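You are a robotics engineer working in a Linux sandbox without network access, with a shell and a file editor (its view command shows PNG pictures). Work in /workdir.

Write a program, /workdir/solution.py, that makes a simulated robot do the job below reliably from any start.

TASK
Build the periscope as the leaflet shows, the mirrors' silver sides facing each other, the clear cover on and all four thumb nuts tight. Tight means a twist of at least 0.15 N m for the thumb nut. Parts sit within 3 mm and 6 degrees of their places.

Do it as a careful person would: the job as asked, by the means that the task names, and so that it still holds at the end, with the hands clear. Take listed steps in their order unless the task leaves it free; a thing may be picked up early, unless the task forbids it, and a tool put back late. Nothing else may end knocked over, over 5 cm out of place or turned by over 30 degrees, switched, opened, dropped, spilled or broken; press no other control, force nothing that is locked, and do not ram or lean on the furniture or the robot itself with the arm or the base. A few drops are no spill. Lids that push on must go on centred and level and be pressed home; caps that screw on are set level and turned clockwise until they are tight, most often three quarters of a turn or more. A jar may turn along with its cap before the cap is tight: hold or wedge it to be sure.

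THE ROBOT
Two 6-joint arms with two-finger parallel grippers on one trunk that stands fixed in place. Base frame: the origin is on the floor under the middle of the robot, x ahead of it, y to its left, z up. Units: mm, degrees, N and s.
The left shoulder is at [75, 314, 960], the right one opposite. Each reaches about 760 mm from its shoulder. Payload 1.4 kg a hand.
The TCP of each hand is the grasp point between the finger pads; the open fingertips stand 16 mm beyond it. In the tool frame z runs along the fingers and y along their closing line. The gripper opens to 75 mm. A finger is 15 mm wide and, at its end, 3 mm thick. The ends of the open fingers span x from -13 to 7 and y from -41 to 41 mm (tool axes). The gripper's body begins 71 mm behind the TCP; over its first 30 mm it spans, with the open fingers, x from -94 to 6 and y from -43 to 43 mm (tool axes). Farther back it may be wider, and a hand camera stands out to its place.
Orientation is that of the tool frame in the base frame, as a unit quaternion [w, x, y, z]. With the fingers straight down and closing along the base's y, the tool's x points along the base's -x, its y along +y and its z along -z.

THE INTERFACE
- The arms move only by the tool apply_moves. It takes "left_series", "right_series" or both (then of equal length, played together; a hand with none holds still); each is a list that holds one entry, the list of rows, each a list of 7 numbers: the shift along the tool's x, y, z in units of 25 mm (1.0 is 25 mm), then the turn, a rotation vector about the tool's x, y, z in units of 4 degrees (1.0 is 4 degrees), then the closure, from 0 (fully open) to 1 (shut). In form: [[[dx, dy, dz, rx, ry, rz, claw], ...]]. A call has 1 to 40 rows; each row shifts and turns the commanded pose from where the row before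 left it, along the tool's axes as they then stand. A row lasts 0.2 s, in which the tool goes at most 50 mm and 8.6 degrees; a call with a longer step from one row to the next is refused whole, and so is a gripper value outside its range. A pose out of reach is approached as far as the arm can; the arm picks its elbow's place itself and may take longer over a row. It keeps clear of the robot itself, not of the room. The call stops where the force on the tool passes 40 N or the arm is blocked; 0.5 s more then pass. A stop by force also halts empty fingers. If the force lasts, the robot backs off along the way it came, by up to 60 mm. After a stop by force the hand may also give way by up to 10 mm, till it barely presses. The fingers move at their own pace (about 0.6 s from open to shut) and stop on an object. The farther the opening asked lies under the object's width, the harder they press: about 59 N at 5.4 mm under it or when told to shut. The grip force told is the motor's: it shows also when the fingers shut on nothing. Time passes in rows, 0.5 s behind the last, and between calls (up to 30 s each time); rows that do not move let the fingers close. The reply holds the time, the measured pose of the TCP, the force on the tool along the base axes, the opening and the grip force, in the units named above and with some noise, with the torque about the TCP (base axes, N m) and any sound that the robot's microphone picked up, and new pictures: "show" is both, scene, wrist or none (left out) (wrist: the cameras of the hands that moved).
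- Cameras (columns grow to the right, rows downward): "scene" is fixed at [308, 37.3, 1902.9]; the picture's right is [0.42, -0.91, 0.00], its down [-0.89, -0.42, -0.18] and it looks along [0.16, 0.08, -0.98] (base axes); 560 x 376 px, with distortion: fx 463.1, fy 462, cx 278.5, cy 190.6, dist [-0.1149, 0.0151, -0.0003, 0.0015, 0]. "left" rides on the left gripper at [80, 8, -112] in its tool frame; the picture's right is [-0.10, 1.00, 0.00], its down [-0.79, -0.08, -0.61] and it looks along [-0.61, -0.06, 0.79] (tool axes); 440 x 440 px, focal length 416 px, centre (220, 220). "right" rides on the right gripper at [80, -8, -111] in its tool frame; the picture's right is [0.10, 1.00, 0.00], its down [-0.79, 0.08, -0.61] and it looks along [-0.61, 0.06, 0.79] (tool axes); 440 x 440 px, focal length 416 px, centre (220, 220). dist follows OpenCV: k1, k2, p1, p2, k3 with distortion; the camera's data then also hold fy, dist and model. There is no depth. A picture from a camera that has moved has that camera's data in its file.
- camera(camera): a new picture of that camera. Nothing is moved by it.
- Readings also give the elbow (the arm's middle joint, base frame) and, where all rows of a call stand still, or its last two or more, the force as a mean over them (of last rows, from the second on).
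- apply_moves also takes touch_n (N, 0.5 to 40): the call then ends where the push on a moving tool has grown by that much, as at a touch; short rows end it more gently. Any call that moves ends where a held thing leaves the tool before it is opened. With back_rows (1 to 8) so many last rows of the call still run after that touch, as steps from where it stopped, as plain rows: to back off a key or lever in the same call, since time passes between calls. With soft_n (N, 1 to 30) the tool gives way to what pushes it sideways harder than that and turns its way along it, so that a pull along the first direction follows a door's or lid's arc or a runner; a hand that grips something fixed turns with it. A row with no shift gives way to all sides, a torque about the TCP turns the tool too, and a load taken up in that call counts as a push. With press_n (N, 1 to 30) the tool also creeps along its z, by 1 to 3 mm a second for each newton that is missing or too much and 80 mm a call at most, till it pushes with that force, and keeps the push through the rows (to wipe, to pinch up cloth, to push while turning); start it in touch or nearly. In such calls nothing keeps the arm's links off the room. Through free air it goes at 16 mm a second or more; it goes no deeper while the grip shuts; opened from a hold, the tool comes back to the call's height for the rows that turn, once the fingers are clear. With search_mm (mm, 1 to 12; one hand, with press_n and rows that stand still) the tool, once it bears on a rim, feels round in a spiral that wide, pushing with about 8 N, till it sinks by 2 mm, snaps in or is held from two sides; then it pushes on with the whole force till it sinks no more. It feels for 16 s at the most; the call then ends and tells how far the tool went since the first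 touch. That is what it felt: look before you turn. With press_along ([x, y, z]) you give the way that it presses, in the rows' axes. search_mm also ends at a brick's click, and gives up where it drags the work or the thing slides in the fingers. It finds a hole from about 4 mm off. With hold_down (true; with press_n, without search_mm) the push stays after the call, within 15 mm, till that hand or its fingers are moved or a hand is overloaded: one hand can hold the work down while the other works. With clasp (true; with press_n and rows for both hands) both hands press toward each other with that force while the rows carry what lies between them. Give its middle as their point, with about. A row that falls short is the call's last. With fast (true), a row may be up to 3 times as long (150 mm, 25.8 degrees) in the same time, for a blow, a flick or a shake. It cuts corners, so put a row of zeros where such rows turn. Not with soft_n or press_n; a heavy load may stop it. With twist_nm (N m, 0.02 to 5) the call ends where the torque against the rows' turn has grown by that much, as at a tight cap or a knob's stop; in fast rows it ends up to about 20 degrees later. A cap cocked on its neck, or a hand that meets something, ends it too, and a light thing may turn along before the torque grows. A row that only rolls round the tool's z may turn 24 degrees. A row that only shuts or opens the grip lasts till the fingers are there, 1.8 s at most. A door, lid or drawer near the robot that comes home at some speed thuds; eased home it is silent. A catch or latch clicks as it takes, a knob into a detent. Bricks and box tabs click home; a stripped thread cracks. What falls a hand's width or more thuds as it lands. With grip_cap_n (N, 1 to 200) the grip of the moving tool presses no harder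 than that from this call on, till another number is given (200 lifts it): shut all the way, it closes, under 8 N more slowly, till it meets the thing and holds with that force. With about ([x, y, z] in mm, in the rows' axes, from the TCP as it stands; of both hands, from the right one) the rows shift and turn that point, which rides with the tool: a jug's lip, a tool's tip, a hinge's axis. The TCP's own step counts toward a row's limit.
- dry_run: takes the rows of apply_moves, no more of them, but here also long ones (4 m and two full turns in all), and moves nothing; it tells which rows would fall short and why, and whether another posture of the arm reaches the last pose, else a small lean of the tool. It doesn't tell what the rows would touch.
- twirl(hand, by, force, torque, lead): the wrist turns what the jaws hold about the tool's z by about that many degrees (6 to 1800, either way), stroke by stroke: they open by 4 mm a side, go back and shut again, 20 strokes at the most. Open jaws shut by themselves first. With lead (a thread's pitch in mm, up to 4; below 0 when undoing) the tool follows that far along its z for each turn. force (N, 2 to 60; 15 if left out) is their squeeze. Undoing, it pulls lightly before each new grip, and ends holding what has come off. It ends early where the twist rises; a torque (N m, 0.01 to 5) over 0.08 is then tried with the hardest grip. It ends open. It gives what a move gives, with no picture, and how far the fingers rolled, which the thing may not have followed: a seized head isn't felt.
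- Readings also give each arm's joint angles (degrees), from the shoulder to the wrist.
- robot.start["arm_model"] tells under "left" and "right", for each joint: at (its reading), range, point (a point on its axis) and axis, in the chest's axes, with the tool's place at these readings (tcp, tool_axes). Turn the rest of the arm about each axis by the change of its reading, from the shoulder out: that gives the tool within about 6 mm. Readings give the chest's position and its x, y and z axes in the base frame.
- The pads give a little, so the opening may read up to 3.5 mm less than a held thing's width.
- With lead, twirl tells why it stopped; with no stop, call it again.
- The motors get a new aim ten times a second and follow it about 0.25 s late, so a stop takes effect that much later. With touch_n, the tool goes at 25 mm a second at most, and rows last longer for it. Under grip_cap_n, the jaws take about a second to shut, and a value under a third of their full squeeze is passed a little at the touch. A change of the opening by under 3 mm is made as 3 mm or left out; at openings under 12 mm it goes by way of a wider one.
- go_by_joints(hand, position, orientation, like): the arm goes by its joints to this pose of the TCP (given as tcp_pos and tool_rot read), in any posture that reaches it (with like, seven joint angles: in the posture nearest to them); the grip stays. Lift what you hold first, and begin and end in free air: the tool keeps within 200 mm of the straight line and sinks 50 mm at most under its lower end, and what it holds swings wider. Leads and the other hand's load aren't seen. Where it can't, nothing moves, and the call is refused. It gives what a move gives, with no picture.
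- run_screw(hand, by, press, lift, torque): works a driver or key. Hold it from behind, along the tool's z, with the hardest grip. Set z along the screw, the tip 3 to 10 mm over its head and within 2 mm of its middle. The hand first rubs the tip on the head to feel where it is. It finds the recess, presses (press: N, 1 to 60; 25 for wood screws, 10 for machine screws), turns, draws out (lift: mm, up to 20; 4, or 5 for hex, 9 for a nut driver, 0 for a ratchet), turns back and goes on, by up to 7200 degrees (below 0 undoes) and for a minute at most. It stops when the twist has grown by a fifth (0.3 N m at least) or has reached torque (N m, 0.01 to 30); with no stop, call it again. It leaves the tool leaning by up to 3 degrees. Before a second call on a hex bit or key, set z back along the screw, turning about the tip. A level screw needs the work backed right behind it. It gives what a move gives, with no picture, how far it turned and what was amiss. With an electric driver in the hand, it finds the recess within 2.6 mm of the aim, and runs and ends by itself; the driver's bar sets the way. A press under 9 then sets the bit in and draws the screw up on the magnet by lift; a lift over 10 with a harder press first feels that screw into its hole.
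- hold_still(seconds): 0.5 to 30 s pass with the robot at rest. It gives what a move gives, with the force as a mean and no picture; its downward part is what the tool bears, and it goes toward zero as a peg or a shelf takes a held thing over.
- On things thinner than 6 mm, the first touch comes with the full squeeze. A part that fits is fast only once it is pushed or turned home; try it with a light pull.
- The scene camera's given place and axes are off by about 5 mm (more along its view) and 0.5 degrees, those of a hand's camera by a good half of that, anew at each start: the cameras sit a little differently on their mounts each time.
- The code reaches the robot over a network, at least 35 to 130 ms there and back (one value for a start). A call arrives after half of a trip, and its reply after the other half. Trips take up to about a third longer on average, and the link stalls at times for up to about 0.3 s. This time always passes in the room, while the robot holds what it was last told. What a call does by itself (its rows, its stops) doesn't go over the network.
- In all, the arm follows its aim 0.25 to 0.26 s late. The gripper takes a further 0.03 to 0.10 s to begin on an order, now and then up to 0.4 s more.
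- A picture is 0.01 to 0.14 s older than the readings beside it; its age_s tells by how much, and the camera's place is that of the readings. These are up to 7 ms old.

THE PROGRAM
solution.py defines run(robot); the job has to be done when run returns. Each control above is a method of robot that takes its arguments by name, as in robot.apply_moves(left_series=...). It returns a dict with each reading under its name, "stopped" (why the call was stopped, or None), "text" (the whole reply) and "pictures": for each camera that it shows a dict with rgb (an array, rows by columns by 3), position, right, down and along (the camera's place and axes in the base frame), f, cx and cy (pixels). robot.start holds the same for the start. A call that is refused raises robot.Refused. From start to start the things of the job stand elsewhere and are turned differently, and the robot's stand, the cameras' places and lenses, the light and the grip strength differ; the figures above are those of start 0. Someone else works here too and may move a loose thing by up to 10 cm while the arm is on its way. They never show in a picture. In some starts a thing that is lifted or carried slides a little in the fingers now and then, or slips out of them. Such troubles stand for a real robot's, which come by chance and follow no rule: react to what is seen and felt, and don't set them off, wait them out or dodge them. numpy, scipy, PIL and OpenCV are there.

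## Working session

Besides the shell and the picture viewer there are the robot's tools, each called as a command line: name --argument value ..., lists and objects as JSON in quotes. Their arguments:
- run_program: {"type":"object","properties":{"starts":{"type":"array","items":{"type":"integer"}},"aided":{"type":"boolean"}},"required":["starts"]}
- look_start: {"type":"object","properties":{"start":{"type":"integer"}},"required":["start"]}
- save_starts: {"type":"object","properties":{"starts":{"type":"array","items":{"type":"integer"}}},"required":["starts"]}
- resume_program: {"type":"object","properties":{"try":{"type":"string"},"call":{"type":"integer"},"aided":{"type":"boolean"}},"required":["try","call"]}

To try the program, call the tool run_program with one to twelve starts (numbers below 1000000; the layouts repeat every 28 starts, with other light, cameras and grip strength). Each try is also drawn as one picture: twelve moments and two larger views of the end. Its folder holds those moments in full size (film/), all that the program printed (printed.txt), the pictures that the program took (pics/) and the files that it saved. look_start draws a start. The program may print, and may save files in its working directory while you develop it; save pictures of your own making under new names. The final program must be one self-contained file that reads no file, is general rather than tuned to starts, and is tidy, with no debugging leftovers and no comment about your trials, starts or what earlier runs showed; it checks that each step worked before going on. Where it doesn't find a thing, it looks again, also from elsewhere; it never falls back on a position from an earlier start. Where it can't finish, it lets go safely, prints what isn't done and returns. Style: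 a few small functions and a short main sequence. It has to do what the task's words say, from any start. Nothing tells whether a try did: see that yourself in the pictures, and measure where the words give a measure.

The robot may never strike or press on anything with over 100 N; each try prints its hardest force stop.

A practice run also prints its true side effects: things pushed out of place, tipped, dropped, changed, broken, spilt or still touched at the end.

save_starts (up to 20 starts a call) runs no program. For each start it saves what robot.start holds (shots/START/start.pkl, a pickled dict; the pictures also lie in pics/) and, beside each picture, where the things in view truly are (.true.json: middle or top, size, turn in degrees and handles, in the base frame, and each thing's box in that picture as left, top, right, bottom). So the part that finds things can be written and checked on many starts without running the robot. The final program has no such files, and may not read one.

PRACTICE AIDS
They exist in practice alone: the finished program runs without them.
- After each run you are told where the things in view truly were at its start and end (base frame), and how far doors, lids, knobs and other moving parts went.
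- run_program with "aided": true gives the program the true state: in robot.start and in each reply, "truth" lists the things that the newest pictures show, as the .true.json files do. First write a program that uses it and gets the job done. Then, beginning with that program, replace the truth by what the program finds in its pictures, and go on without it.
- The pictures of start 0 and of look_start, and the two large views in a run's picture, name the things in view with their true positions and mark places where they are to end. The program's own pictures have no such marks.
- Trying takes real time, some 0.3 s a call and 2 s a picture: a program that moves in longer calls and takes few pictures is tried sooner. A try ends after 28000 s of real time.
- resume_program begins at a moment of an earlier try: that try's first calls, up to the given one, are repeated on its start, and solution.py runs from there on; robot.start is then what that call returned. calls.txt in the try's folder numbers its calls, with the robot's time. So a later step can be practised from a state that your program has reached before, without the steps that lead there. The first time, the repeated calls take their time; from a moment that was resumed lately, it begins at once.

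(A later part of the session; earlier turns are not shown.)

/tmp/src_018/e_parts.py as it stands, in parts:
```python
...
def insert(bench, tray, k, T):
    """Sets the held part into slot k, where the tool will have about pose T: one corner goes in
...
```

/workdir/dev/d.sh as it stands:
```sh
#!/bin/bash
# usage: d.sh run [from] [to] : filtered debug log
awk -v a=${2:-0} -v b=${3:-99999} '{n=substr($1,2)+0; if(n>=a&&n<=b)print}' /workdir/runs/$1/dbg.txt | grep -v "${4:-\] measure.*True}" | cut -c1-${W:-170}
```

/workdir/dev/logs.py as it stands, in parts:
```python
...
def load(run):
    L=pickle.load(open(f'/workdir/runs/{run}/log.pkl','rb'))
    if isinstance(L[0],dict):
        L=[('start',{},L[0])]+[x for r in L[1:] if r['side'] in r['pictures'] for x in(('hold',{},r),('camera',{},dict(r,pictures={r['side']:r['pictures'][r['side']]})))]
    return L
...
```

View /workdir/v/a.png

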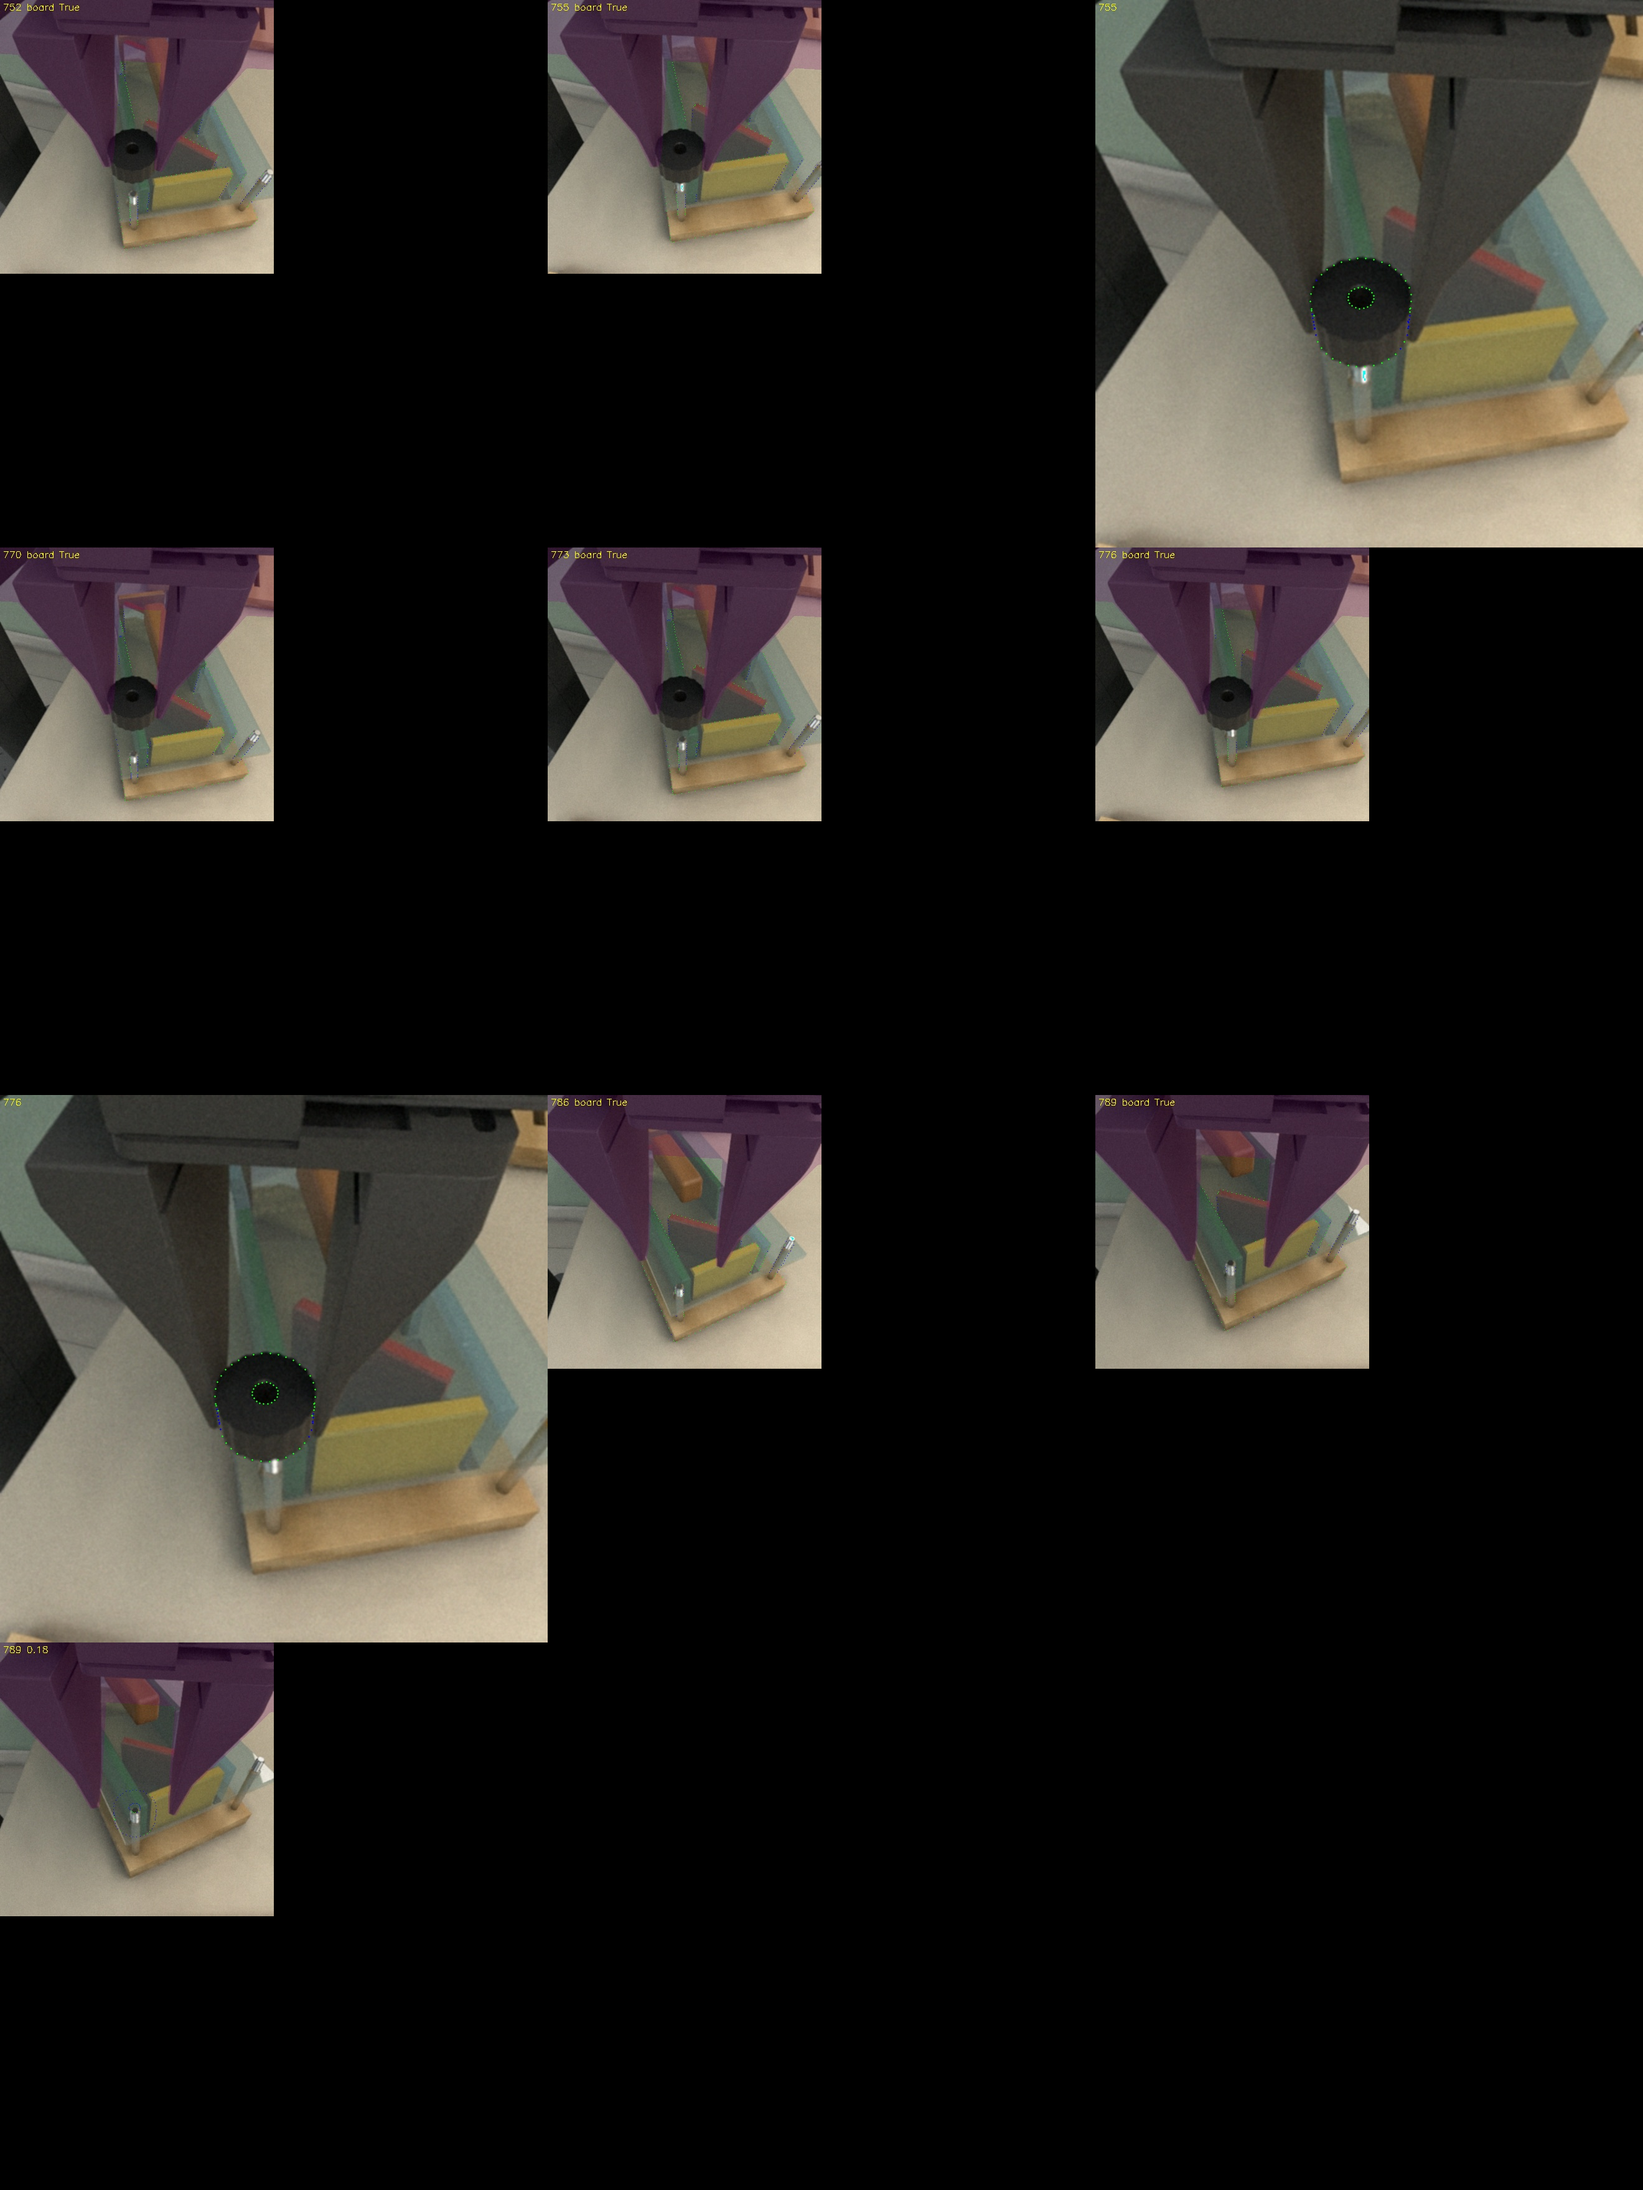

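```bash
cd /workdir; cat > dev/h5.py <<'E'
import re,sys,glob
import numpy as np
def nums(s): return [float(x) for x in re.findall(r'-?\d+\.?\d*',s)]
for r in sys.argv[1:]:
    C={int(l.split()[0]):l for l in open(r+'/calls2.txt')}
    cur=None
    for l in open(r+'/dbg.txt'):
        if 'in hand nut' in l: cur=dict(h=nums(l)[1:],t=[],n=nums(l)[0])
        elif 'thread' in l and cur: cur['t'].append(nums(l))
        elif 'nut height' in l and cur and cur['t']:
            t=cur['t'][-1];n=int(t[0]);
            a,b=[nums(C[k].split('} ',1)[1]) for k in (n,n+1)];c=nums(C[n+2].split('} ',1)[1])
            v=nums(l)
            print(r[-11:],n,'hold %5.1f %5.1f %4.1f'%(cur['h'][0],cur['h'][2],cur['h'][4]),'k',len(cur['t']),'xy %5.1f %5.1f z %5.2f F %5.1f'%(t[2],t[3],t[4],t[10]),'relaxed %5.2f F %5.1f'%(t[4]+b[2]-a[2],b[5]),'| h %.1f share %.2f'%(v[3],v[4]));cur=None
E
python dev/h5.py runs/01[678]_*; python - <<'E'
import cv2,numpy as np
ims=[cv2.imread(f'/workdir/runs/018_start34/o{n:04d}_board.jpg') for n in (755,776,789)]
cv2.imwrite('/workdir/v/a.png',np.hstack([cv2.resize(i[180:420,130:330],None,fx=3,fy=3,interpolation=cv2.INTER_CUBIC) for i in ims]))
E
```

```text
/016_start0 646 hold  -0.6  -0.3  1.5 k 1 xy   0.4  -0.1 z  0.61 F   6.8 relaxed  1.01 F   0.2 | h 70.4 share 0.99
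/016_start1 709 hold   0.4  -0.8  1.3 k 1 xy  -0.1  -0.4 z -0.62 F   3.6 relaxed -0.22 F  -1.4 | h 71.2 share 0.97
/016_start1 922 hold   1.4  -0.6  0.7 k 2 xy   0.4  -1.3 z  0.87 F  12.2 relaxed  3.07 F   6.9 | h 68.7 share 0.53
/016_start1 1031 hold   1.8   0.5  0.2 k 1 xy  -0.6  -0.2 z  1.08 F   9.4 relaxed  2.38 F   7.1 | h 68.1 share 0.03
/016_start1 1171 hold   2.5  -2.9  2.0 k 2 xy  -0.1  -1.3 z  1.06 F  10.5 relaxed  2.66 F   3.6 | h 72.1 share 0.54
016_start21 569 hold   1.4   0.7  1.5 k 1 xy   0.1  -0.0 z  1.09 F   9.2 relaxed  1.79 F   4.4 | h 72.4 share 1.00
016_start23 983 hold   0.9  -0.7  1.1 k 1 xy  -1.0   0.4 z -0.32 F   5.3 relaxed  0.08 F   1.3 | h 71.4 share 1.00
016_start23 1144 hold   1.3  -1.2  1.7 k 1 xy  -0.0   1.1 z  0.92 F   2.3 relaxed  2.12 F  -0.2 | h 71.9 share 0.93
/016_start7 517 hold   1.3   1.7  0.3 k 1 xy  -0.0   0.4 z  0.62 F   6.2 relaxed  1.22 F   1.0 | h 71.6 share 0.99
/016_start7 703 hold   0.8   0.3  1.0 k 1 xy   0.1   0.3 z  1.07 F   4.5 relaxed  2.17 F  -0.4 | h 70.4 share 0.97
/016_start9 728 hold   0.6  -0.0  1.0 k 1 xy  -1.2   0.0 z  0.52 F   4.0 relaxed  0.92 F  -2.9 | h 71.0 share 1.00
017_start10 562 hold   2.2  -0.9  0.9 k 1 xy   0.3  -0.2 z  1.06 F   9.8 relaxed  1.46 F   2.5 | h 70.3 share 0.87
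017_start10 712 hold  -0.3   0.8  1.2 k 1 xy  -0.6   0.1 z  0.24 F   7.3 relaxed  0.74 F   3.7 | h 71.2 share 0.96
017_start10 824 hold  -0.7  -1.6  1.5 k 1 xy   0.6  -0.6 z  0.21 F   6.1 relaxed  0.71 F   3.2 | h 70.8 share 0.97
017_start10 1199 hold   0.1   0.9  0.8 k 1 xy   0.1  -0.7 z -0.68 F   3.4 relaxed -0.58 F   3.0 | h 71.1 share 0.99
/017_start2 593 hold   0.3   1.5  1.2 k 1 xy  -1.0   0.0 z  0.40 F   9.4 relaxed  0.90 F   4.4 | h 71.9 share 1.00
/017_start2 795 hold   2.0  -2.7  1.6 k 2 xy  -0.5  -0.3 z -2.71 F   2.5 relaxed -2.21 F   1.0 | h 70.0 share 0.99
/017_start2 999 hold   0.8  -0.3  1.8 k 1 xy  -0.4   0.4 z -0.49 F   6.2 relaxed -0.19 F   2.7 | h 70.5 share 0.91
017_start21 485 hold   0.9  -0.2  1.6 k 1 xy  -1.2   1.4 z  0.91 F   2.2 relaxed  1.81 F   0.1 | h 72.5 share 0.96
/017_start3 474 hold  -0.1  -0.0  0.6 k 1 xy   0.2  -0.3 z  0.62 F   8.2 relaxed  1.12 F  -1.0 | h 71.7 share 1.00
/017_start3 606 hold   2.1  -1.7 -0.3 k 2 xy   0.4  -0.8 z -0.44 F   8.5 relaxed  0.16 F   0.6 | h 73.4 share 0.97
018_start33 524 hold   0.7   0.5  1.9 k 1 xy  -0.4   0.6 z -1.02 F   3.9 relaxed -0.72 F   1.6 | h 71.2 share 0.95
018_start33 669 hold   0.1  -1.4  0.8 k 1 xy  -0.3   0.1 z -0.45 F   3.5 relaxed -0.15 F   0.0 | h 71.3 share 0.92
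018_start33 824 hold   0.9   1.2  1.3 k 1 xy   0.1   0.6 z -0.78 F   4.0 relaxed -0.58 F  -1.1 | h 71.1 share 0.99
018_start33 1066 hold   0.6  -0.8  1.2 k 1 xy   0.8  -0.5 z -1.07 F   4.1 relaxed -0.97 F   3.0 | h 71.4 share 0.91
018_start34 499 hold   0.8   0.2  0.2 k 1 xy   1.9  -0.7 z -1.64 F   3.7 relaxed -1.44 F  -0.9 | h 70.5 share 0.99
018_start34 608 hold   0.2   1.5  0.5 k 1 xy   0.4   0.9 z  0.32 F   5.5 relaxed  0.72 F   1.3 | h 71.6 share 0.99
018_start34 780 hold  -0.6   2.0  1.1 k 2 xy   1.0  -1.1 z  1.52 F  16.2 relaxed  3.12 F   3.7 | h 62.6 share 0.18
018_start34 887 hold   0.5   0.7  0.4 k 1 xy   0.2   0.1 z -1.20 F   3.5 relaxed -1.20 F   2.8 | h 70.9 share 1.00
018_start39 644 hold   0.5  -0.5  1.7 k 1 xy   0.1  -0.2 z  0.58 F   7.0 relaxed  0.98 F  -0.8 | h 71.3 share 0.99
018_start39 847 hold   0.5   0.3  0.1 k 1 xy  -0.1  -0.4 z  0.06 F  11.7 relaxed  0.46 F   4.2 | h 70.3 share 0.95
018_start39 963 hold   2.6  -0.9  0.3 k 1 xy  -0.4  -0.3 z -0.40 F   1.0 relaxed -0.80 F   2.6 | h 70.0 share 0.96
018_start39 1140 hold   2.2   1.6  1.4 k 1 xy   0.7  -0.7 z  0.55 F   5.8 relaxed  1.15 F   2.4 | h 72.8 share 0.99
018_start41 508 hold   0.2  -1.0  1.1 k 1 xy   0.1   0.4 z  0.23 F   1.0 relaxed -0.07 F  -0.7 | h 71.5 share 1.00
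018_start41 651 hold   0.2  -3.8  1.7 k 1 xy  -0.8  -0.4 z -0.50 F   4.4 relaxed -0.10 F   5.2 | h 70.9 share 0.93
018_start41 813 hold   1.4   0.4  1.0 k 1 xy  -0.1  -0.2 z -0.01 F   2.8 relaxed  0.29 F   1.6 | h 71.2 share 1.00
018_start41 966 hold  -0.1   1.5  1.4 k 1 xy  -0.6   0.2 z  0.94 F   0.2 relaxed  1.54 F  -0.7 | h 70.5 share 0.99
018_start43 506 hold   0.5  -1.0  1.9 k 1 xy   0.1  -0.2 z -0.44 F   4.8 relaxed -0.44 F  -0.1 | h 70.8 share 0.99
018_start43 662 hold   0.3  -0.6  0.6 k 1 xy  -0.8   0.6 z -0.15 F   3.6 relaxed  0.35 F   2.5 | h 70.8 share 0.99
018_start43 772 hold   0.1  -0.5  1.2 k 1 xy  -0.9   0.1 z -0.01 F   1.0 relaxed  0.39 F   0.7 | h 71.4 share 0.99
018_start43 947 hold  -0.1  -1.7  1.1 k 1 xy   0.2  -0.4 z -0.73 F   4.6 relaxed -0.33 F   1.4 | h 71.1 share 1.00
```

View /workdir/v/a.png

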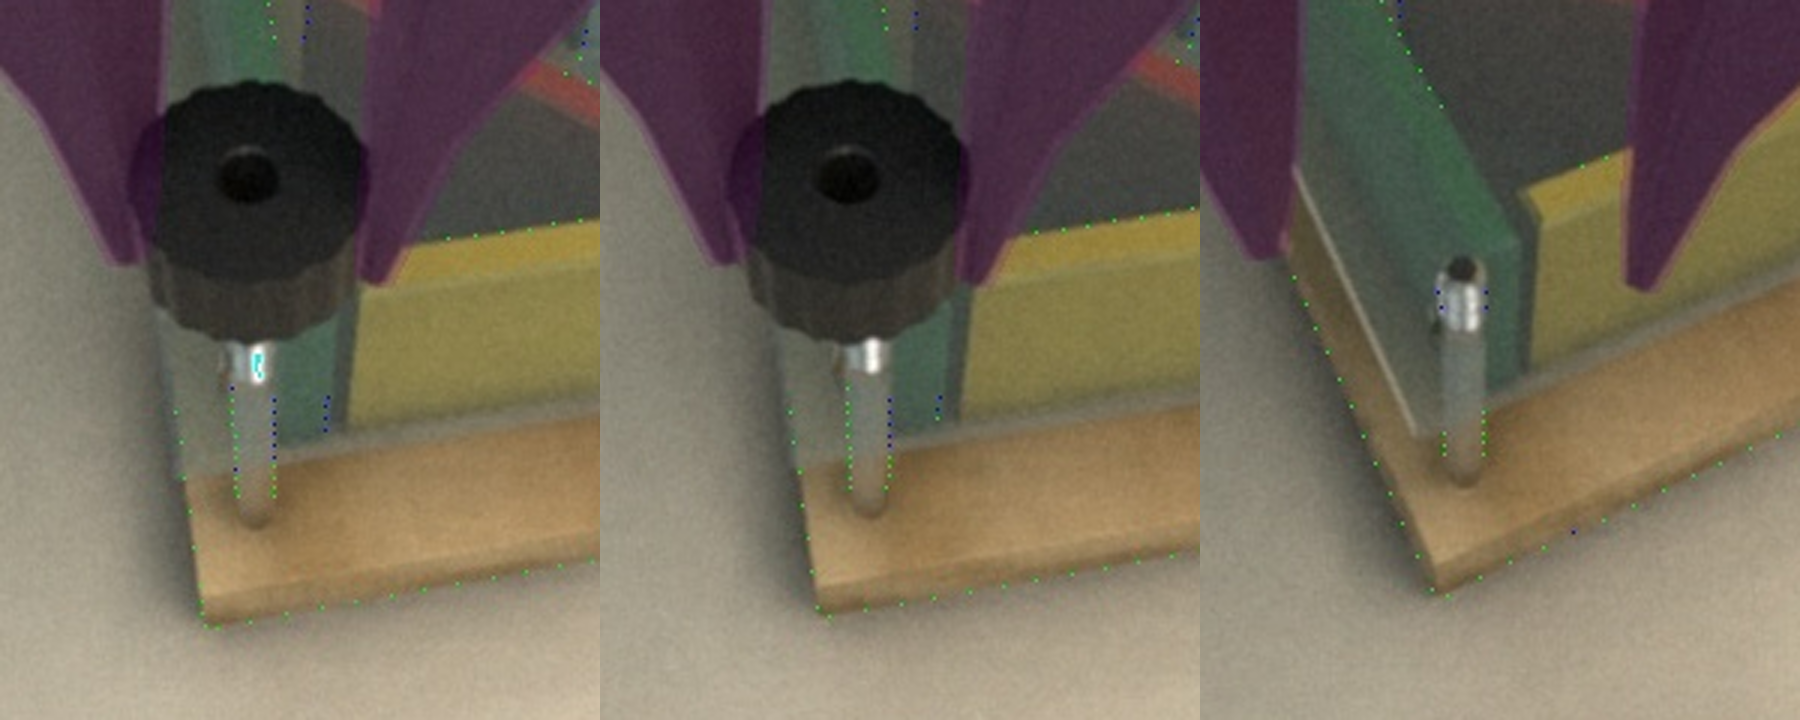

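```bash
cd /workdir; for s in 33 39 41 43; do echo == $s; awk '/DONE thumb nut 4/{f=1} f' runs/018_start$s/dbg.txt | awk '/\] wind/{ if($3+0<=lk) printf " |"; lk=$3+0; if($4>0.125) printf " %d:%.0f",$3,$4*100; else printf "."; next} /nut height/{gsub(/[][]/," "); printf " (h%.1f)",$6; next} /DONE|FAILED/{print " "$1,$2; lk=0} /route/{printf "[drag]"}'; done
```

```text
== 33
 [1133] DONE
 (h66.5)........ (h66.6) |........ (h66.3) |........ (h65.8) |........ (h65.5) |.... 25:19 26:17 27:19 28:22 29:29 30:17 31:19 32:18. 39:22 40:28 41:30 [1213] DONE
 (h67.3). 7:13.. 20:15. 27:17 28:16 29:19 30:17 31:16 32:23 33:23 34:24 35:18 36:25 37:17 38:20 39:22 40:23 41:20 42:24 (h66.7) | 1:14. 8:18 9:29 10:26 11:25 12:26 13:33 [1263] DONE
 (h66.6)........ (h66.5) |........ (h65.9) |........ (h65.7) |. 7:18 8:19. 15:32 16:32 17:33 [1322] DONE
 (h64.8). 7:22 8:29 9:21 10:21 11:13. 18:27 19:21 20:17. 27:21 28:17 29:14. 36:25 37:24 38:16 39:16 40:16 41:25 [1358] DONE
 (h65.0) 1:23 2:19 3:17 4:18 5:19. 12:40 13:31 [1379] DONE
 (h67.2)........ (h67.2) |........ (h67.0) |.... 25:21 26:19 27:26 28:25 29:28 30:29 31:29 [1434] DONE
 (h67.0)... 19:25 20:25 21:24 22:31 23:31 [1458] DONE
[drag] (h66.7). 7:18 8:23 9:26 10:33 11:30 [1498] DONE
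== 39
 [1209] DONE
 (h66.5)........ (h66.4) |........ (h65.9) |........ (h65.5) |....... 43:17 (h65.5) |. 7:13. 14:16 15:18 16:19 17:21 18:17 19:26 20:23 21:27 22:25 23:26 24:31 [1294] DONE
 (h67.9)........ [1316] FAILED
 (h68.5)........ (h68.2) |........ (h67.8) |..... 31:18 32:20 33:20 34:17 35:17 36:13. 43:37 (h67.6) | 1:15. 8:29 9:30 10:22 11:25 12:19 13:18. 20:31 [1389] DONE
 (h64.9). 7:26 8:25 9:20 10:22 11:18. 18:29 19:22 20:22 21:13 22:14 23:24 24:26 [1417] DONE
 (h66.9) 1:26 2:24 3:19. 10:28 11:26 12:20 13:18 14:14 15:14. 22:20 23:23. 30:27 [1448] DONE
[drag] (h66.7)........ (h66.7) |... 19:14 20:16 21:16 22:20 23:19.. 36:29 37:32 38:28 [1518] DONE
 (h66.6)........ (h66.3) |....... 43:21 (h65.9) | 1:19 2:17 3:23 4:13. 11:21 12:29 13:42 [1570] DONE
 (h66.5). 7:16 8:21 9:18 10:19 11:28 12:26 13:21 14:27 15:25 16:25 [1593] DONE
 (h66.0). 7:28 8:31 9:36 [1612] DONE
== 41
 [1033] DONE
 (h67.5)........ (h66.8) |........ (h66.4) |........ (h65.9) |........ (h65.9) |.... 25:17. 32:24 33:29 34:30 35:29 [1112] DONE
 (h66.1)....... 43:13 (h66.4) | 1:15. 8:17. 15:17 16:17 17:13 18:23 19:24 20:23 21:19 22:19 23:17 24:22 25:21 26:22 27:21 28:19 29:22 30:24 31:27 32:21 33:27 [1162] DONE
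 (h68.3)........ (h68.2) |........ (h66.9) |..... 31:22 32:17 33:19 34:28 35:20 36:22 37:22 38:26 39:31 [1220] DONE
 (h65.7) 1:18. 8:21 9:18 10:19 11:14 12:18 13:16 14:21 15:15 16:17 17:23 18:17 19:17 20:20 21:20 22:22 23:24 24:26 25:25 26:26 27:26 [1257] DONE
 (h67.0). 7:31 8:25 9:28 10:26 [1273] DONE
 (h66.2)........ (h65.7) |........ (h65.2) |........ (h65.0) |...... 37:24 38:25 39:22 40:20 41:23. (h64.8) | 1:21 2:22 3:32 4:30 5:28 [1355] DONE
 (h65.5) 1:27 2:29 3:18 4:20 5:14. 12:26 13:19 14:15 15:15 16:18 17:36 [1383] DONE
 (h64.5). 7:28 8:42 [1402] DONE
== 43
 [1011] DONE
 (h65.8)........ (h66.6) |........ (h65.9) |........ (h65.9) |........ (h65.7) |. 7:16 8:20 9:24 10:22 11:24 12:28 13:25 14:28 [1082] DONE
 (h67.1)....... 43:14 (h66.9) |. 7:19 8:19 9:16 10:15 11:20 12:18 13:27 14:18 15:21 16:21 17:24 18:20 19:22 20:23 21:25 22:28 23:25 [1128] DONE
 (h67.1)........ (h67.0) |....... 43:21 (h66.3) | 1:22 2:19 3:24 4:16 5:28 6:22 7:26 8:20 9:14 10:19 11:24 12:37 [1184] DONE
 (h66.3). 7:15. 14:23 15:17 16:18 17:25 18:20 19:20 20:23 21:26 22:30 23:25 [1210] DONE
 (h66.2). 7:16 8:25 9:21 10:26 11:33 12:38 [1230] DONE
 (h67.6)........ (h67.2) |........ (h67.1) |........ (h67.2) |...... 37:32 38:38 [1294] DONE
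 (h64.9). 7:21 8:21 9:18 10:15 11:22 12:29 13:35 14:34 [1313] DONE
 (h66.8) 1:16 2:24 3:28 4:33 5:40 [1330] DONE
```

```bash
cd /workdir; W=170 dev/d.sh 018_start39 440 547 "zzz" | grep -v "corner\|estimate\|feet" | tail -42; for r in runs/01[678]_*; do grep -A8 "in hand cover" $r/dbg.txt | grep thread | awk '{gsub(/[][]/," "); printf "r%s:%.1f ",$3,$6}'; printf "| "; done
```

```text
[449] insert True board 7
[452] measure l board True [172, 236] [446.42 112.87  16.62] d [-1.2  -1.06 -0.17] local [-0.26  0.01  0.4   0.04  0.07 -0.01]
[452] seating 7 [-0.45  0.12  1.26 -0.   -2.63  0.35] 0.905982905982906
[452] DONE the mirror in groove 8
[452] TIME 603.7 122.0 real 1160 cpu 27
[455] measure l rack True [509, 510] [457.09 384.39  -3.14] d [0.86 0.45 0.29] local [-0.61  0.6  -0.79  0.12  0.23  0.04]
[463]   ! apply_moves {} stopped in row 6 (left hand): the arm was blocked (hand on something outside); the commanded pose is now the measured one ['stopped in row 6 (lef
[470] measure l rack True [506, 509] [458.59 383.02  -3.64] d [ 4.28  1.05 -0.5 ] local [-0.63  0.42 -0.8   0.12  0.2  -0.  ]
[473] measure l rack True [505, 505] [458.53 383.3   -3.62] d [-0.07  0.28  0.03] local [-1.19  0.79 -1.03  0.16  0.31  0.03]
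[482]   ! apply_moves {} stopped in row 4 (left hand): the arm was blocked (hand on something outside); the commanded pose is now the measured one ['stopped in row 4 (lef
[489] measure l rack True [505, 507] [459.01 382.55  -4.02] d [ 4.7   1.52 -0.4 ] local [-0.74  0.35 -0.88  0.1   0.23 -0.  ]
[492] measure l rack True [503, 505] [458.96 382.68  -3.96] d [-0.05  0.14  0.05] local [-0.93  0.62 -0.79  0.14  0.25  0.05]
[501]   ! apply_moves {} stopped in row 4 (left hand): the arm was blocked (hand on something outside); the commanded pose is now the measured one ['stopped in row 4 (lef
[508] measure l rack True [501, 507] [458.98 382.45  -4.15] d [ 1.58 -0.27 -0.19] local [-0.88  0.4  -0.95  0.12  0.26 -0.  ]
[511] measure l rack True [501, 504] [459.14 382.46  -4.09] d [0.17 0.01 0.06] local [-0.51  0.19 -0.75  0.04  0.18  0.05]
[520]   ! apply_moves {} stopped in row 4 (left hand): the arm was blocked (hand on something outside); the commanded pose is now the measured one ['stopped in row 4 (lef
[526] measure l rack True [496, 500] [460.45 381.37  -4.24] d [-0.11 -1.91 -0.15] local [-0.55  0.1  -0.63  0.04  0.16 -0.  ]
[526] FAILED put_rack_back () the rack does not go back
[531] measure l rack True [503, 506] [460.42 381.5   -4.22] d [-0.03  0.13  0.02] local [-0.94  0.52 -0.79  0.12  0.26  0.03]
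[547] measure l rack True [494, 498] [531.12 393.09  -1.55] d [-3.33 -3.02  2.67] local [-1.09  0.18 -1.13  0.06  0.31  0.01]
[547] DONE the rack in its place
[547] TIME 738.5 712.6 real 1355 cpu 28
r0:10.9 r0:2.1 r3:-0.2 | r0:12.2 r0:6.6 r3:-0.2 | | | | r0:10.7 r0:4.5 r3:0.1 | r0:11.8 r0:6.3 r3:0.6 | | | | r0:8.3 r0:0.2 | r0:13.6 r0:7.5 r3:1.2 | | r0:11.2 r0:4.4 r3:-0.4 | r0:12.8 r0:6.4 r3:1.0 | r0:10.6 r0:5.2 r3:0.6 | r0:8.5 r0:4.0 r3:-0.0 | r0:10.2 r0:3.5 r3:-0.9 | r0:10.4 r0:5.5 r3:-0.4 | r0:12.6 r0:7.6 r3:5.6 r4:0.7 | r0:11.0 r0:5.5 r3:-0.1 | r0:13.5 r0:8.6 r3:3.0 r4:1.2 | 
```

```bash
cd /workdir; awk '($1>=456 && $1<=468) || ($1>=474 && $1<=484) || ($1>=527 && $1<=546)' runs/018_start39/calls2.txt | cut -c1-150; echo; awk '($1>=420 && $1<=440)' runs/018_start33/calls2.txt | cut -c1-150;  W=170 dev/d.sh 018_start39 0 455 "zzz" | grep "route\|measure l rack" | tail -22
```

```text
456 615.5 apply_moves l {} [308.9, 361.6, 882.9] F [2.0, 0.2, 0.5] M [0.06, 0.03, -0.02] op 0.0 46.6  
457 617.1 apply_moves l {} [307.2, 360.9, 783.6] F [-0.6, -0.1, 1.5] M [-0.01, 0.04, -0.02] op 0.0 46.0  
458 618.1 apply_moves l {} [306.7, 360.2, 767.6] F [-1.6, 0.0, 2.1] M [0.0, 0.04, -0.04] op 0.0 45.6  
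459 619.1 apply_moves l {} [321.3, 361.7, 766.0] F [-2.5, -0.2, 0.9] M [-0.02, -0.03, -0.02] op 0.0 46.6  
460 620.3 apply_moves l {} [323.8, 361.2, 764.6] F [-5.6, 0.1, 0.0] M [-0.04, -0.04, -0.03] op 0.0 45.7  
461 621.7 apply_moves l {} [326.3, 360.8, 763.9] F [-12.0, 2.6, 10.6] M [-0.06, -0.05, -0.03] op 0.0 46.0  
462 623.3 apply_moves l {} [328.5, 361.2, 763.6] F [-17.3, 1.5, 17.6] M [0.03, -0.02, -0.03] op 0.0 45.4  
463 625.5 apply_moves l {} [316.5, 359.4, 764.8] F [-1.4, 0.4, 0.4] M [-0.05, 0.07, -0.06] op 0.0 46.4 stopped in row 6 (left hand): the arm was block
464 626.4 apply_moves l {} [325.3, 361.8, 763.5] F [-1.8, 1.5, 1.6] M [-0.03, -0.03, -0.06] op 0.0 45.8  
465 627.1 apply_moves l {} [325.0, 362.2, 762.3] F [0.7, 1.0, 0.7] M [-0.01, 0.04, -0.03] op 0.0 46.2  
466 628.8 apply_moves l {} [335.1, 366.1, 882.3] F [0.8, -0.5, -2.0] M [0.05, -0.01, 0.0] op 0.0 46.1  
467 632.6 apply_moves l {} [348.9, 362.6, 953.2] F [-3.6, 0.4, -1.8] M [0.02, -0.04, 0.01] op 74.8 0.0  
468 633.4 apply_moves l {} [345.9, 360.8, 952.0] F [-3.3, -0.8, -0.4] M [-0.01, -0.04, 0.03] op 74.8 0.1  
474 640.9 apply_moves l {} [308.6, 357.8, 883.4] F [2.5, 0.8, 0.1] M [0.02, 0.05, -0.01] op 0.0 46.2  
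475 642.5 apply_moves l {} [308.4, 356.4, 783.6] F [-0.5, 0.6, 1.3] M [0.03, 0.11, -0.04] op 0.0 46.1  
476 643.5 apply_moves l {} [307.8, 355.8, 767.6] F [-0.1, 0.2, 1.7] M [0.04, 0.02, 0.0] op 0.0 45.3  
477 644.5 apply_moves l {} [320.0, 358.2, 765.4] F [-2.3, 0.1, 1.3] M [0.04, 0.0, -0.01] op 0.0 45.7  
478 645.5 apply_moves l {} [324.2, 357.7, 763.8] F [-5.8, 0.9, 3.0] M [-0.04, -0.03, -0.04] op 0.0 46.5  
479 646.7 apply_moves l {} [325.8, 357.7, 763.7] F [-9.6, 1.0, 4.5] M [-0.04, 0.04, -0.06] op 0.0 46.0  
480 648.1 apply_moves l {} [328.0, 357.7, 762.8] F [-16.9, 2.8, 10.3] M [-0.08, 0.0, -0.03] op 0.0 46.0  
481 649.7 apply_moves l {} [330.6, 358.1, 762.3] F [-24.8, 3.8, 18.9] M [-0.12, -0.02, -0.08] op 0.0 46.0  
482 651.0 apply_moves l {} [315.9, 355.7, 764.6] F [-1.4, 0.5, -0.3] M [-0.04, 0.11, -0.08] op 0.0 46.1 stopped in row 4 (left hand): the arm was bloc
483 651.8 apply_moves l {} [325.4, 358.5, 763.0] F [-1.9, 1.4, 1.8] M [0.0, -0.02, -0.03] op 0.0 46.1  
484 652.6 apply_moves l {} [324.8, 358.9, 761.1] F [0.1, 0.8, 2.1] M [0.01, 0.04, -0.04] op 0.0 45.7  
527 711.6 apply_moves l {'grip_cap_n': 200} [354.4, 363.2, 953.2] F [-2.9, 0.6, -0.3] M [0.04, 0.04, 0.03] op 74.8 0.1  
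528 712.6 apply_moves r {'grip_cap_n': 200} [210.5, -348.1, 992.6] F [-0.7, -0.9, -0.1] M [0.01, 0.01, 0.01] op 75.1 0.1  
529 713.6 apply_moves l {} [352.3, 360.3, 952.5] F [-0.5, -0.4, 0.8] M [0.02, -0.03, 0.02] op 74.8 0.0  
532 718.9 apply_moves l {} [310.4, 351.2, 883.8] F [0.9, 1.0, -0.2] M [0.05, 0.0, -0.07] op 0.0 46.2  
533 720.5 apply_moves l {} [308.8, 350.0, 783.0] F [-0.5, 0.1, 1.7] M [-0.01, 0.07, -0.01] op 0.0 46.3  
534 721.5 apply_moves l {} [308.3, 350.5, 767.0] F [-0.2, -0.4, 3.1] M [-0.02, 0.04, -0.02] op 0.0 45.9  
535 722.6 apply_moves l {} [321.6, 351.7, 764.8] F [-2.8, 0.7, 1.0] M [-0.01, -0.04, -0.04] op 0.0 45.8  
536 723.7 apply_moves l {} [324.5, 351.7, 763.3] F [-6.1, -0.5, 4.7] M [-0.05, -0.06, -0.02] op 0.0 46.3  
537 725.0 apply_moves l {} [327.7, 351.8, 763.6] F [-9.5, 2.4, 9.5] M [-0.1, 0.14, -0.12] op 0.0 46.0  
538 726.6 apply_moves l {} [364.5, 360.6, 764.6] F [-4.9, 0.2, 3.4] M [-0.01, 0.29, -0.04] op 0.0 45.9  
539 727.6 apply_moves l {} [378.4, 362.2, 766.0] F [-5.6, -0.3, 1.6] M [0.0, 0.05, -0.03] op 0.0 45.8  
540 728.8 apply_moves l {} [395.1, 366.0, 765.0] F [-6.3, -0.1, 2.8] M [-0.03, 0.2, -0.06] op 0.0 45.9  
541 729.7 apply_moves l {} [397.1, 365.7, 765.7] F [-6.3, -0.1, 0.1] M [-0.05, -0.01, -0.07] op 0.0 46.2  
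542 730.9 apply_moves l {} [396.2, 365.7, 765.2] F [2.3, 1.2, -1.4] M [-0.02, 0.03, 0.02] op 0.0 46.1  
543 731.7 apply_moves l {} [386.9, 363.8, 763.9] F [-0.2, -0.5, -0.6] M [0.04, 0.04, 0.04] op 0.0 45.9  
544 733.3 apply_moves l {} [387.4, 365.1, 883.7] F [-1.6, 0.2, -1.3] M [0.02, -0.01, 0.05] op 0.0 46.1  
545 737.4 apply_moves l {} [427.8, 374.2, 952.4] F [-1.9, -0.9, -1.4] M [0.0, 0.03, 0.07] op 75.1 0.0  

420 598.5 apply_moves l {'grip_cap_n': 200} [479.3, 80.6, 897.8] F [3.7, -1.2, 0.1] M [0.03, -0.02, 0.04] op 74.5 0.0  
423 604.5 apply_moves l {} [352.5, 309.4, 949.8] F [5.4, -1.6, 1.2] M [0.02, -0.02, 0.06] op 74.5 0.0  
426 609.8 apply_moves l {} [316.7, 311.0, 883.1] F [3.1, 1.5, 0.8] M [-0.01, 0.03, -0.05] op 0.0 41.4  
427 611.5 apply_moves l {} [314.8, 310.8, 782.7] F [-1.6, -0.5, 2.4] M [0.01, 0.03, 0.01] op 0.0 41.2  
428 612.5 apply_moves l {} [313.4, 310.1, 767.6] F [-1.0, 0.2, 2.0] M [-0.03, 0.04, -0.02] op 0.0 41.3  
429 613.5 apply_moves l {} [325.0, 310.2, 765.4] F [-2.8, 0.0, 1.4] M [0.0, -0.01, -0.04] op 0.0 41.3  
430 614.6 apply_moves l {} [330.4, 308.0, 764.1] F [-6.0, 1.6, 4.6] M [0.01, -0.05, 0.01] op 0.0 40.8  
431 615.9 apply_moves l {} [332.0, 307.4, 763.5] F [-11.0, 3.7, 9.1] M [0.06, -0.05, 0.09] op 0.0 41.8  
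432 617.5 apply_moves l {} [369.6, 305.1, 764.6] F [-7.2, 0.8, 1.8] M [0.05, 0.06, 0.04] op 0.0 41.2  
433 618.8 apply_moves l {} [385.3, 304.1, 764.7] F [-9.2, 2.2, 7.2] M [0.06, -0.03, 0.07] op 0.0 41.2  
434 620.0 apply_moves l {} [400.8, 303.7, 764.6] F [-7.1, 1.0, 1.2] M [0.0, 0.09, 0.0] op 0.0 41.0  
435 620.9 apply_moves l {} [410.5, 304.6, 765.6] F [-3.7, 1.9, 4.7] M [-0.05, 0.08, -0.06] op 0.0 41.3  
436 622.1 apply_moves l {} [409.0, 305.6, 764.3] F [-2.4, 0.0, 0.3] M [0.0, 0.01, -0.02] op 0.0 40.9  
437 623.0 apply_moves l {} [400.0, 306.9, 762.1] F [3.0, 0.7, -2.1] M [0.02, 0.04, -0.03] op 0.0 41.1  
438 624.6 apply_moves l {} [403.6, 307.8, 880.5] F [0.2, -0.5, -1.5] M [0.0, -0.04, 0.06] op 0.0 41.8  
439 628.8 apply_moves l {} [436.6, 306.3, 952.0] F [-6.7, -0.4, -3.0] M [-0.01, -0.03, 0.03] op 75.1 0.0  
[150] measure l rack True [150, 163] [544.45 394.55   0.83] d [-0.11 -0.3  -0.08] local [-0.34  0.06 -0.05  0.21  0.07 -0.08]
[183] route rack 3 [543.48 394.91   0.91] [523.48 384.91  -5.09]
[186] measure l rack True [201, 211] [542.51 394.86   0.72] d [-0.97 -0.06 -0.19] local [-0.37  0.02 -0.8   0.02  0.03 -0.04]
[189] measure l rack True [139, 160] [542.68 394.28   0.68] d [ 0.17 -0.58 -0.04] local [-0.11 -0.57 -0.71 -0.04  0.13 -0.06]
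[208] measure l rack True [343, 448] [524.63 384.77  -4.53] d [3.24 0.85 1.51] local [-0.49  0.27 -0.62  0.07  0.16  0.01]
[211] measure l rack True [153, 165] [524.78 385.08  -4.4 ] d [0.15 0.31 0.13] local [-0.49 -0.04  0.6  -0.04  0.2   0.07]
[214] measure l rack True [157, 160] [524.88 385.84  -4.22] d [0.1  0.76 0.18] local [-0.61  0.98 -0.35  0.08  0.31  0.13]
[248] route rack 7 [523.98 386.23  -4.23] [463.98 386.23  -4.23]
[251] measure l rack True [170, 199] [523.37 386.89  -4.23] d [-0.62  0.67 -0.  ] local [-0.47  0.47 -0.52  0.11  0.11 -0.  ]
[254] measure l rack True [153, 194] [522.93 386.03  -4.37] d [-0.44 -0.86 -0.14] local [-0.76 -0.78 -0.77 -0.04  0.15 -0.15]
[270] measure l rack True [372, 455] [456.13 383.68  -3.88] d [3.67 0.15 0.63] local [-0.01  0.66 -0.01  0.19  0.02  0.  ]
[273] measure l rack True [161, 163] [457.28 384.79  -3.5 ] d [1.15 1.11 0.38] local [0.72 0.6  0.53 0.19 0.   0.18]
[276] measure l rack True [160, 160] [457.41 385.42  -3.28] d [0.12 0.63 0.22] local [-0.02  0.65  0.31  0.25  0.04  0.25]
[309] measure l rack True [159, 171] [456.33 385.99  -3.39] d [-1.12  0.53 -0.1 ] local [-0.09  0.28  0.17  0.07 -0.09 -0.02]
[312] measure l rack True [121, 163] [455.79 386.64  -3.4 ] d [-0.53  0.65 -0.02] local [-0.19  0.71  0.63  0.13 -0.21  0.01]
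[344] measure l rack True [300, 338] [455.89 385.5   -3.26] d [ 0.05 -1.15  0.13] local [ 0.87  0.55  0.26  0.33 -0.35 -0.01]
[347] measure l rack True [200, 259] [456.15 384.97  -3.34] d [ 0.27 -0.53 -0.08] local [ 0.85  0.01  0.28  0.41 -0.39 -0.12]
[381] measure l rack True [173, 186] [456.13 385.84  -3.45] d [-0.    0.84 -0.1 ] local [-0.24  0.63 -0.39  0.15  0.11  0.03]
[384] measure l rack True [142, 168] [455.98 386.39  -3.51] d [-0.15  0.55 -0.06] local [-0.19  0.77 -0.1   0.19  0.08 -0.01]
[416] measure l rack True [252, 288] [456.17 384.35  -3.38] d [ 0.15 -2.1   0.13] local [ 0.2   0.13  0.17  0.31 -0.04 -0.08]
[419] measure l rack True [187, 229] [456.43 384.02  -3.45] d [ 0.26 -0.33 -0.07] local [ 0.64  0.26  0.57  0.47 -0.25 -0.11]
[455] measure l rack True [509, 510] [457.09 384.39  -3.14] d [0.86 0.45 0.29] local [-0.61  0.6  -0.79  0.12  0.23  0.04]
```

```bash
cd /workdir; cat dev/logs.py; python - <<'E'
import sys;sys.path.insert(0,'dev')
from logs import *
import numpy as np
from scipy.spatial.transform import Rotation as Ro
L=load('018_start39')
for i in [*range(458,464),*range(534,543)]:
    r=L[i][2];w,x,y,z=r['left_tool_rot'];M=Ro.from_quat([x,y,z,w]).as_matrix()
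    print(i,r['left_tcp_pos'],'lean fwd %.1f side %.1f'%(np.degrees(np.arcsin(M[0,2])),np.degrees(np.arcsin(M[1,2]))),r['left_force'],r['left_joint angles'])
E
W=170 dev/d.sh 018_start39 660 700 "stroke"; W=170 dev/d.sh 018_start39 1294 1325 "wind"; W=190 dev/d.sh 018_start39 780 800 "zzz";  W=190 dev/d.sh 018_start33 762 780 "zzz"
```

```text
import pickle,sys,numpy as np,cv2
sys.path.insert(0,'/workdir/dev')
def load(run):
    L=pickle.load(open(f'/workdir/runs/{run}/log.pkl','rb'))
    if isinstance(L[0],dict):
        L=[('start',{},L[0])]+[x for r in L[1:] if r['side'] in r['pictures'] for x in(('hold',{},r),('camera',{},dict(r,pictures={r['side']:r['pictures'][r['side']]})))]
    return L
def pics(L): return [(i,s,p,L[i-1][2]) for i,(n,k,r) in enumerate(L) if n=='camera' for s,p in r['pictures'].items()]
def up(p): return np.ascontiguousarray(p['rgb'][::-1,::-1,::-1])
458 [306.7, 360.2, 767.6] lean fwd 8.5 side 1.3 [-1.6, 0.0, 2.1] [-24.6, 15.1, 0.0, 144.7, 12.0, 87.7, 70.4]
459 [321.3, 361.7, 766.0] lean fwd 8.0 side 1.1 [-2.5, -0.2, 0.9] [-23.6, 17.9, 0.0, 141.0, 13.2, 87.7, 71.5]
460 [323.8, 361.2, 764.6] lean fwd 5.3 side 0.5 [-5.6, 0.1, 0.0] [-22.9, 20.2, 0.0, 137.5, 17.2, 88.4, 71.5]
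461 [326.3, 360.8, 763.9] lean fwd 2.0 side 0.3 [-12.0, 2.6, 10.6] [-21.9, 22.5, 0.0, 133.5, 22.0, 89.5, 71.6]
462 [328.5, 361.2, 763.6] lean fwd -0.9 side -0.4 [-17.3, 1.5, 17.6] [-21.6, 25.0, 0.0, 129.8, 26.2, 90.0, 71.3]
463 [316.5, 359.4, 764.8] lean fwd -6.5 side -0.7 [-1.4, 0.4, 0.4] [-21.1, 26.8, 0.0, 126.7, 32.8, 91.6, 70.3]
534 [308.3, 350.5, 767.0] lean fwd 8.0 side 1.6 [-0.2, -0.4, 3.1] [-22.2, 14.7, 0.0, 145.5, 11.7, 88.4, 75.1]
535 [321.6, 351.7, 764.8] lean fwd 8.3 side 1.4 [-2.8, 0.7, 1.0] [-21.4, 17.1, 0.0, 142.8, 11.9, 88.4, 76.3]
536 [324.5, 351.7, 763.3] lean fwd 5.6 side 0.9 [-6.1, -0.5, 4.7] [-21.0, 19.4, 0.0, 139.3, 15.7, 88.8, 76.5]
537 [327.7, 351.8, 763.6] lean fwd 2.9 side 0.3 [-9.5, 2.4, 9.5] [-20.3, 21.5, 0.0, 135.5, 20.2, 89.4, 76.5]
538 [364.5, 360.6, 764.6] lean fwd 7.9 side 1.5 [-4.9, 0.2, 3.4] [-19.9, 24.0, 0.0, 131.6, 16.6, 88.7, 77.8]
539 [378.4, 362.2, 766.0] lean fwd 7.6 side 1.4 [-5.6, -0.3, 1.6] [-19.3, 26.0, 0.0, 127.7, 18.6, 88.8, 78.2]
540 [395.1, 366.0, 765.0] lean fwd 8.3 side 1.5 [-6.3, -0.1, 2.8] [-19.0, 28.3, 0.0, 124.0, 19.3, 88.8, 79.0]
541 [397.1, 365.7, 765.7] lean fwd 8.4 side 1.8 [-6.3, -0.1, 0.1] [-18.7, 28.3, 0.0, 123.8, 19.3, 89.1, 79.1]
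542 [396.2, 365.7, 765.2] lean fwd 8.3 side 1.7 [2.3, 1.2, -1.4] [-18.8, 28.3, 0.0, 123.9, 19.3, 88.9, 79.2]
[675] measure r board True [72, 146] [446.53 123.98  16.45] d [-0.72  3.17 -0.48] local [-0.13  0.31  0.06  0.03  0.03  0.03]
[675] nut height [-118.51  -49.28   69.67] 0.6956521739130435 [346.78  43.37] [446.53 123.98  16.45]
[697] measure r board False [8, 109] [446.53 123.98  16.45] d [0. 0. 0.] local 
[697] FAILED fit_nut () the nut does not go down, or the board has moved
[1294] DONE tightening a thumb nut
[1294] TIME 1648.2 2037.7 real 4202 cpu 57
[1298] measure l board True [107, 182] [487.39   9.99   0.84] d [ 1.71 -3.83  0.  ] local [ 0.01 -0.25  1.03 -0.09  0.   -0.01]
[1301] measure l board True [71, 138] [486.92   9.66   0.89] d [-0.47 -0.33  0.05] local [-0.64 -0.5   0.71 -0.08  0.16 -0.01]
[1301] nut height [-119.18   49.77   67.86] 1.0 [366.55  57.19] [486.92   9.66   0.89]
[1316] measure l board False [14, 94] [486.92   9.66   0.89] d [0. 0. 0.] local 
[1316] FAILED tighten_nut () the nut does not go down, or the board has moved
[1323] measure l board True [110, 184] [487.03   9.92   0.99] d [0.11 0.27 0.1 ] local [ 0.13 -0.13  1.06 -0.07 -0.05  0.01]
[782] measure r cover's board False [54, 74] [ 551.6  -188.25    0.63] d [0. 0. 0.] local 
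[782] find_nut (array([ 638.97, -287.11,  759.77]), array([-0.,  0.,  1.]))
[782] grip tilt 0 [ 638.97 -287.11  759.77] az -20 lean 24 side -0 room 4.7 clear 2.9 share 0.67 cost 0.41 w 26 None
[786] measure r cover's board False [52, 67] [ 551.6  -188.25    0.63] d [0. 0. 0.] local 
[786] nut again [-0.46 -0.41  0.56 -0.26  0.59 -0.  ] 1.0
[794] FAILED fit_nut () the grip missed
[764] measure r cover's board False [37, 48] [ 545.21 -300.52   -0.76] d [0. 0. 0.] local 
[764] find_nut (array([ 620.4 , -466.33,  745.27]), array([ 0.,  0., -1.]))
[764] grip tilt 180 [ 620.4  -466.33  745.27] az 100 lean -36 side -0 room 5.0 clear 3.7 share 0.56 cost 2.28 w 26 44
[768] measure r cover's board False [30, 30] [ 545.21 -300.52   -0.76] d [0. 0. 0.] local 
[768] nut again [-0.45  1.06 -1.43  0.39  0.58  0.  ] 0.9358974358974359
[776] FAILED fit_nut () the grip missed
```

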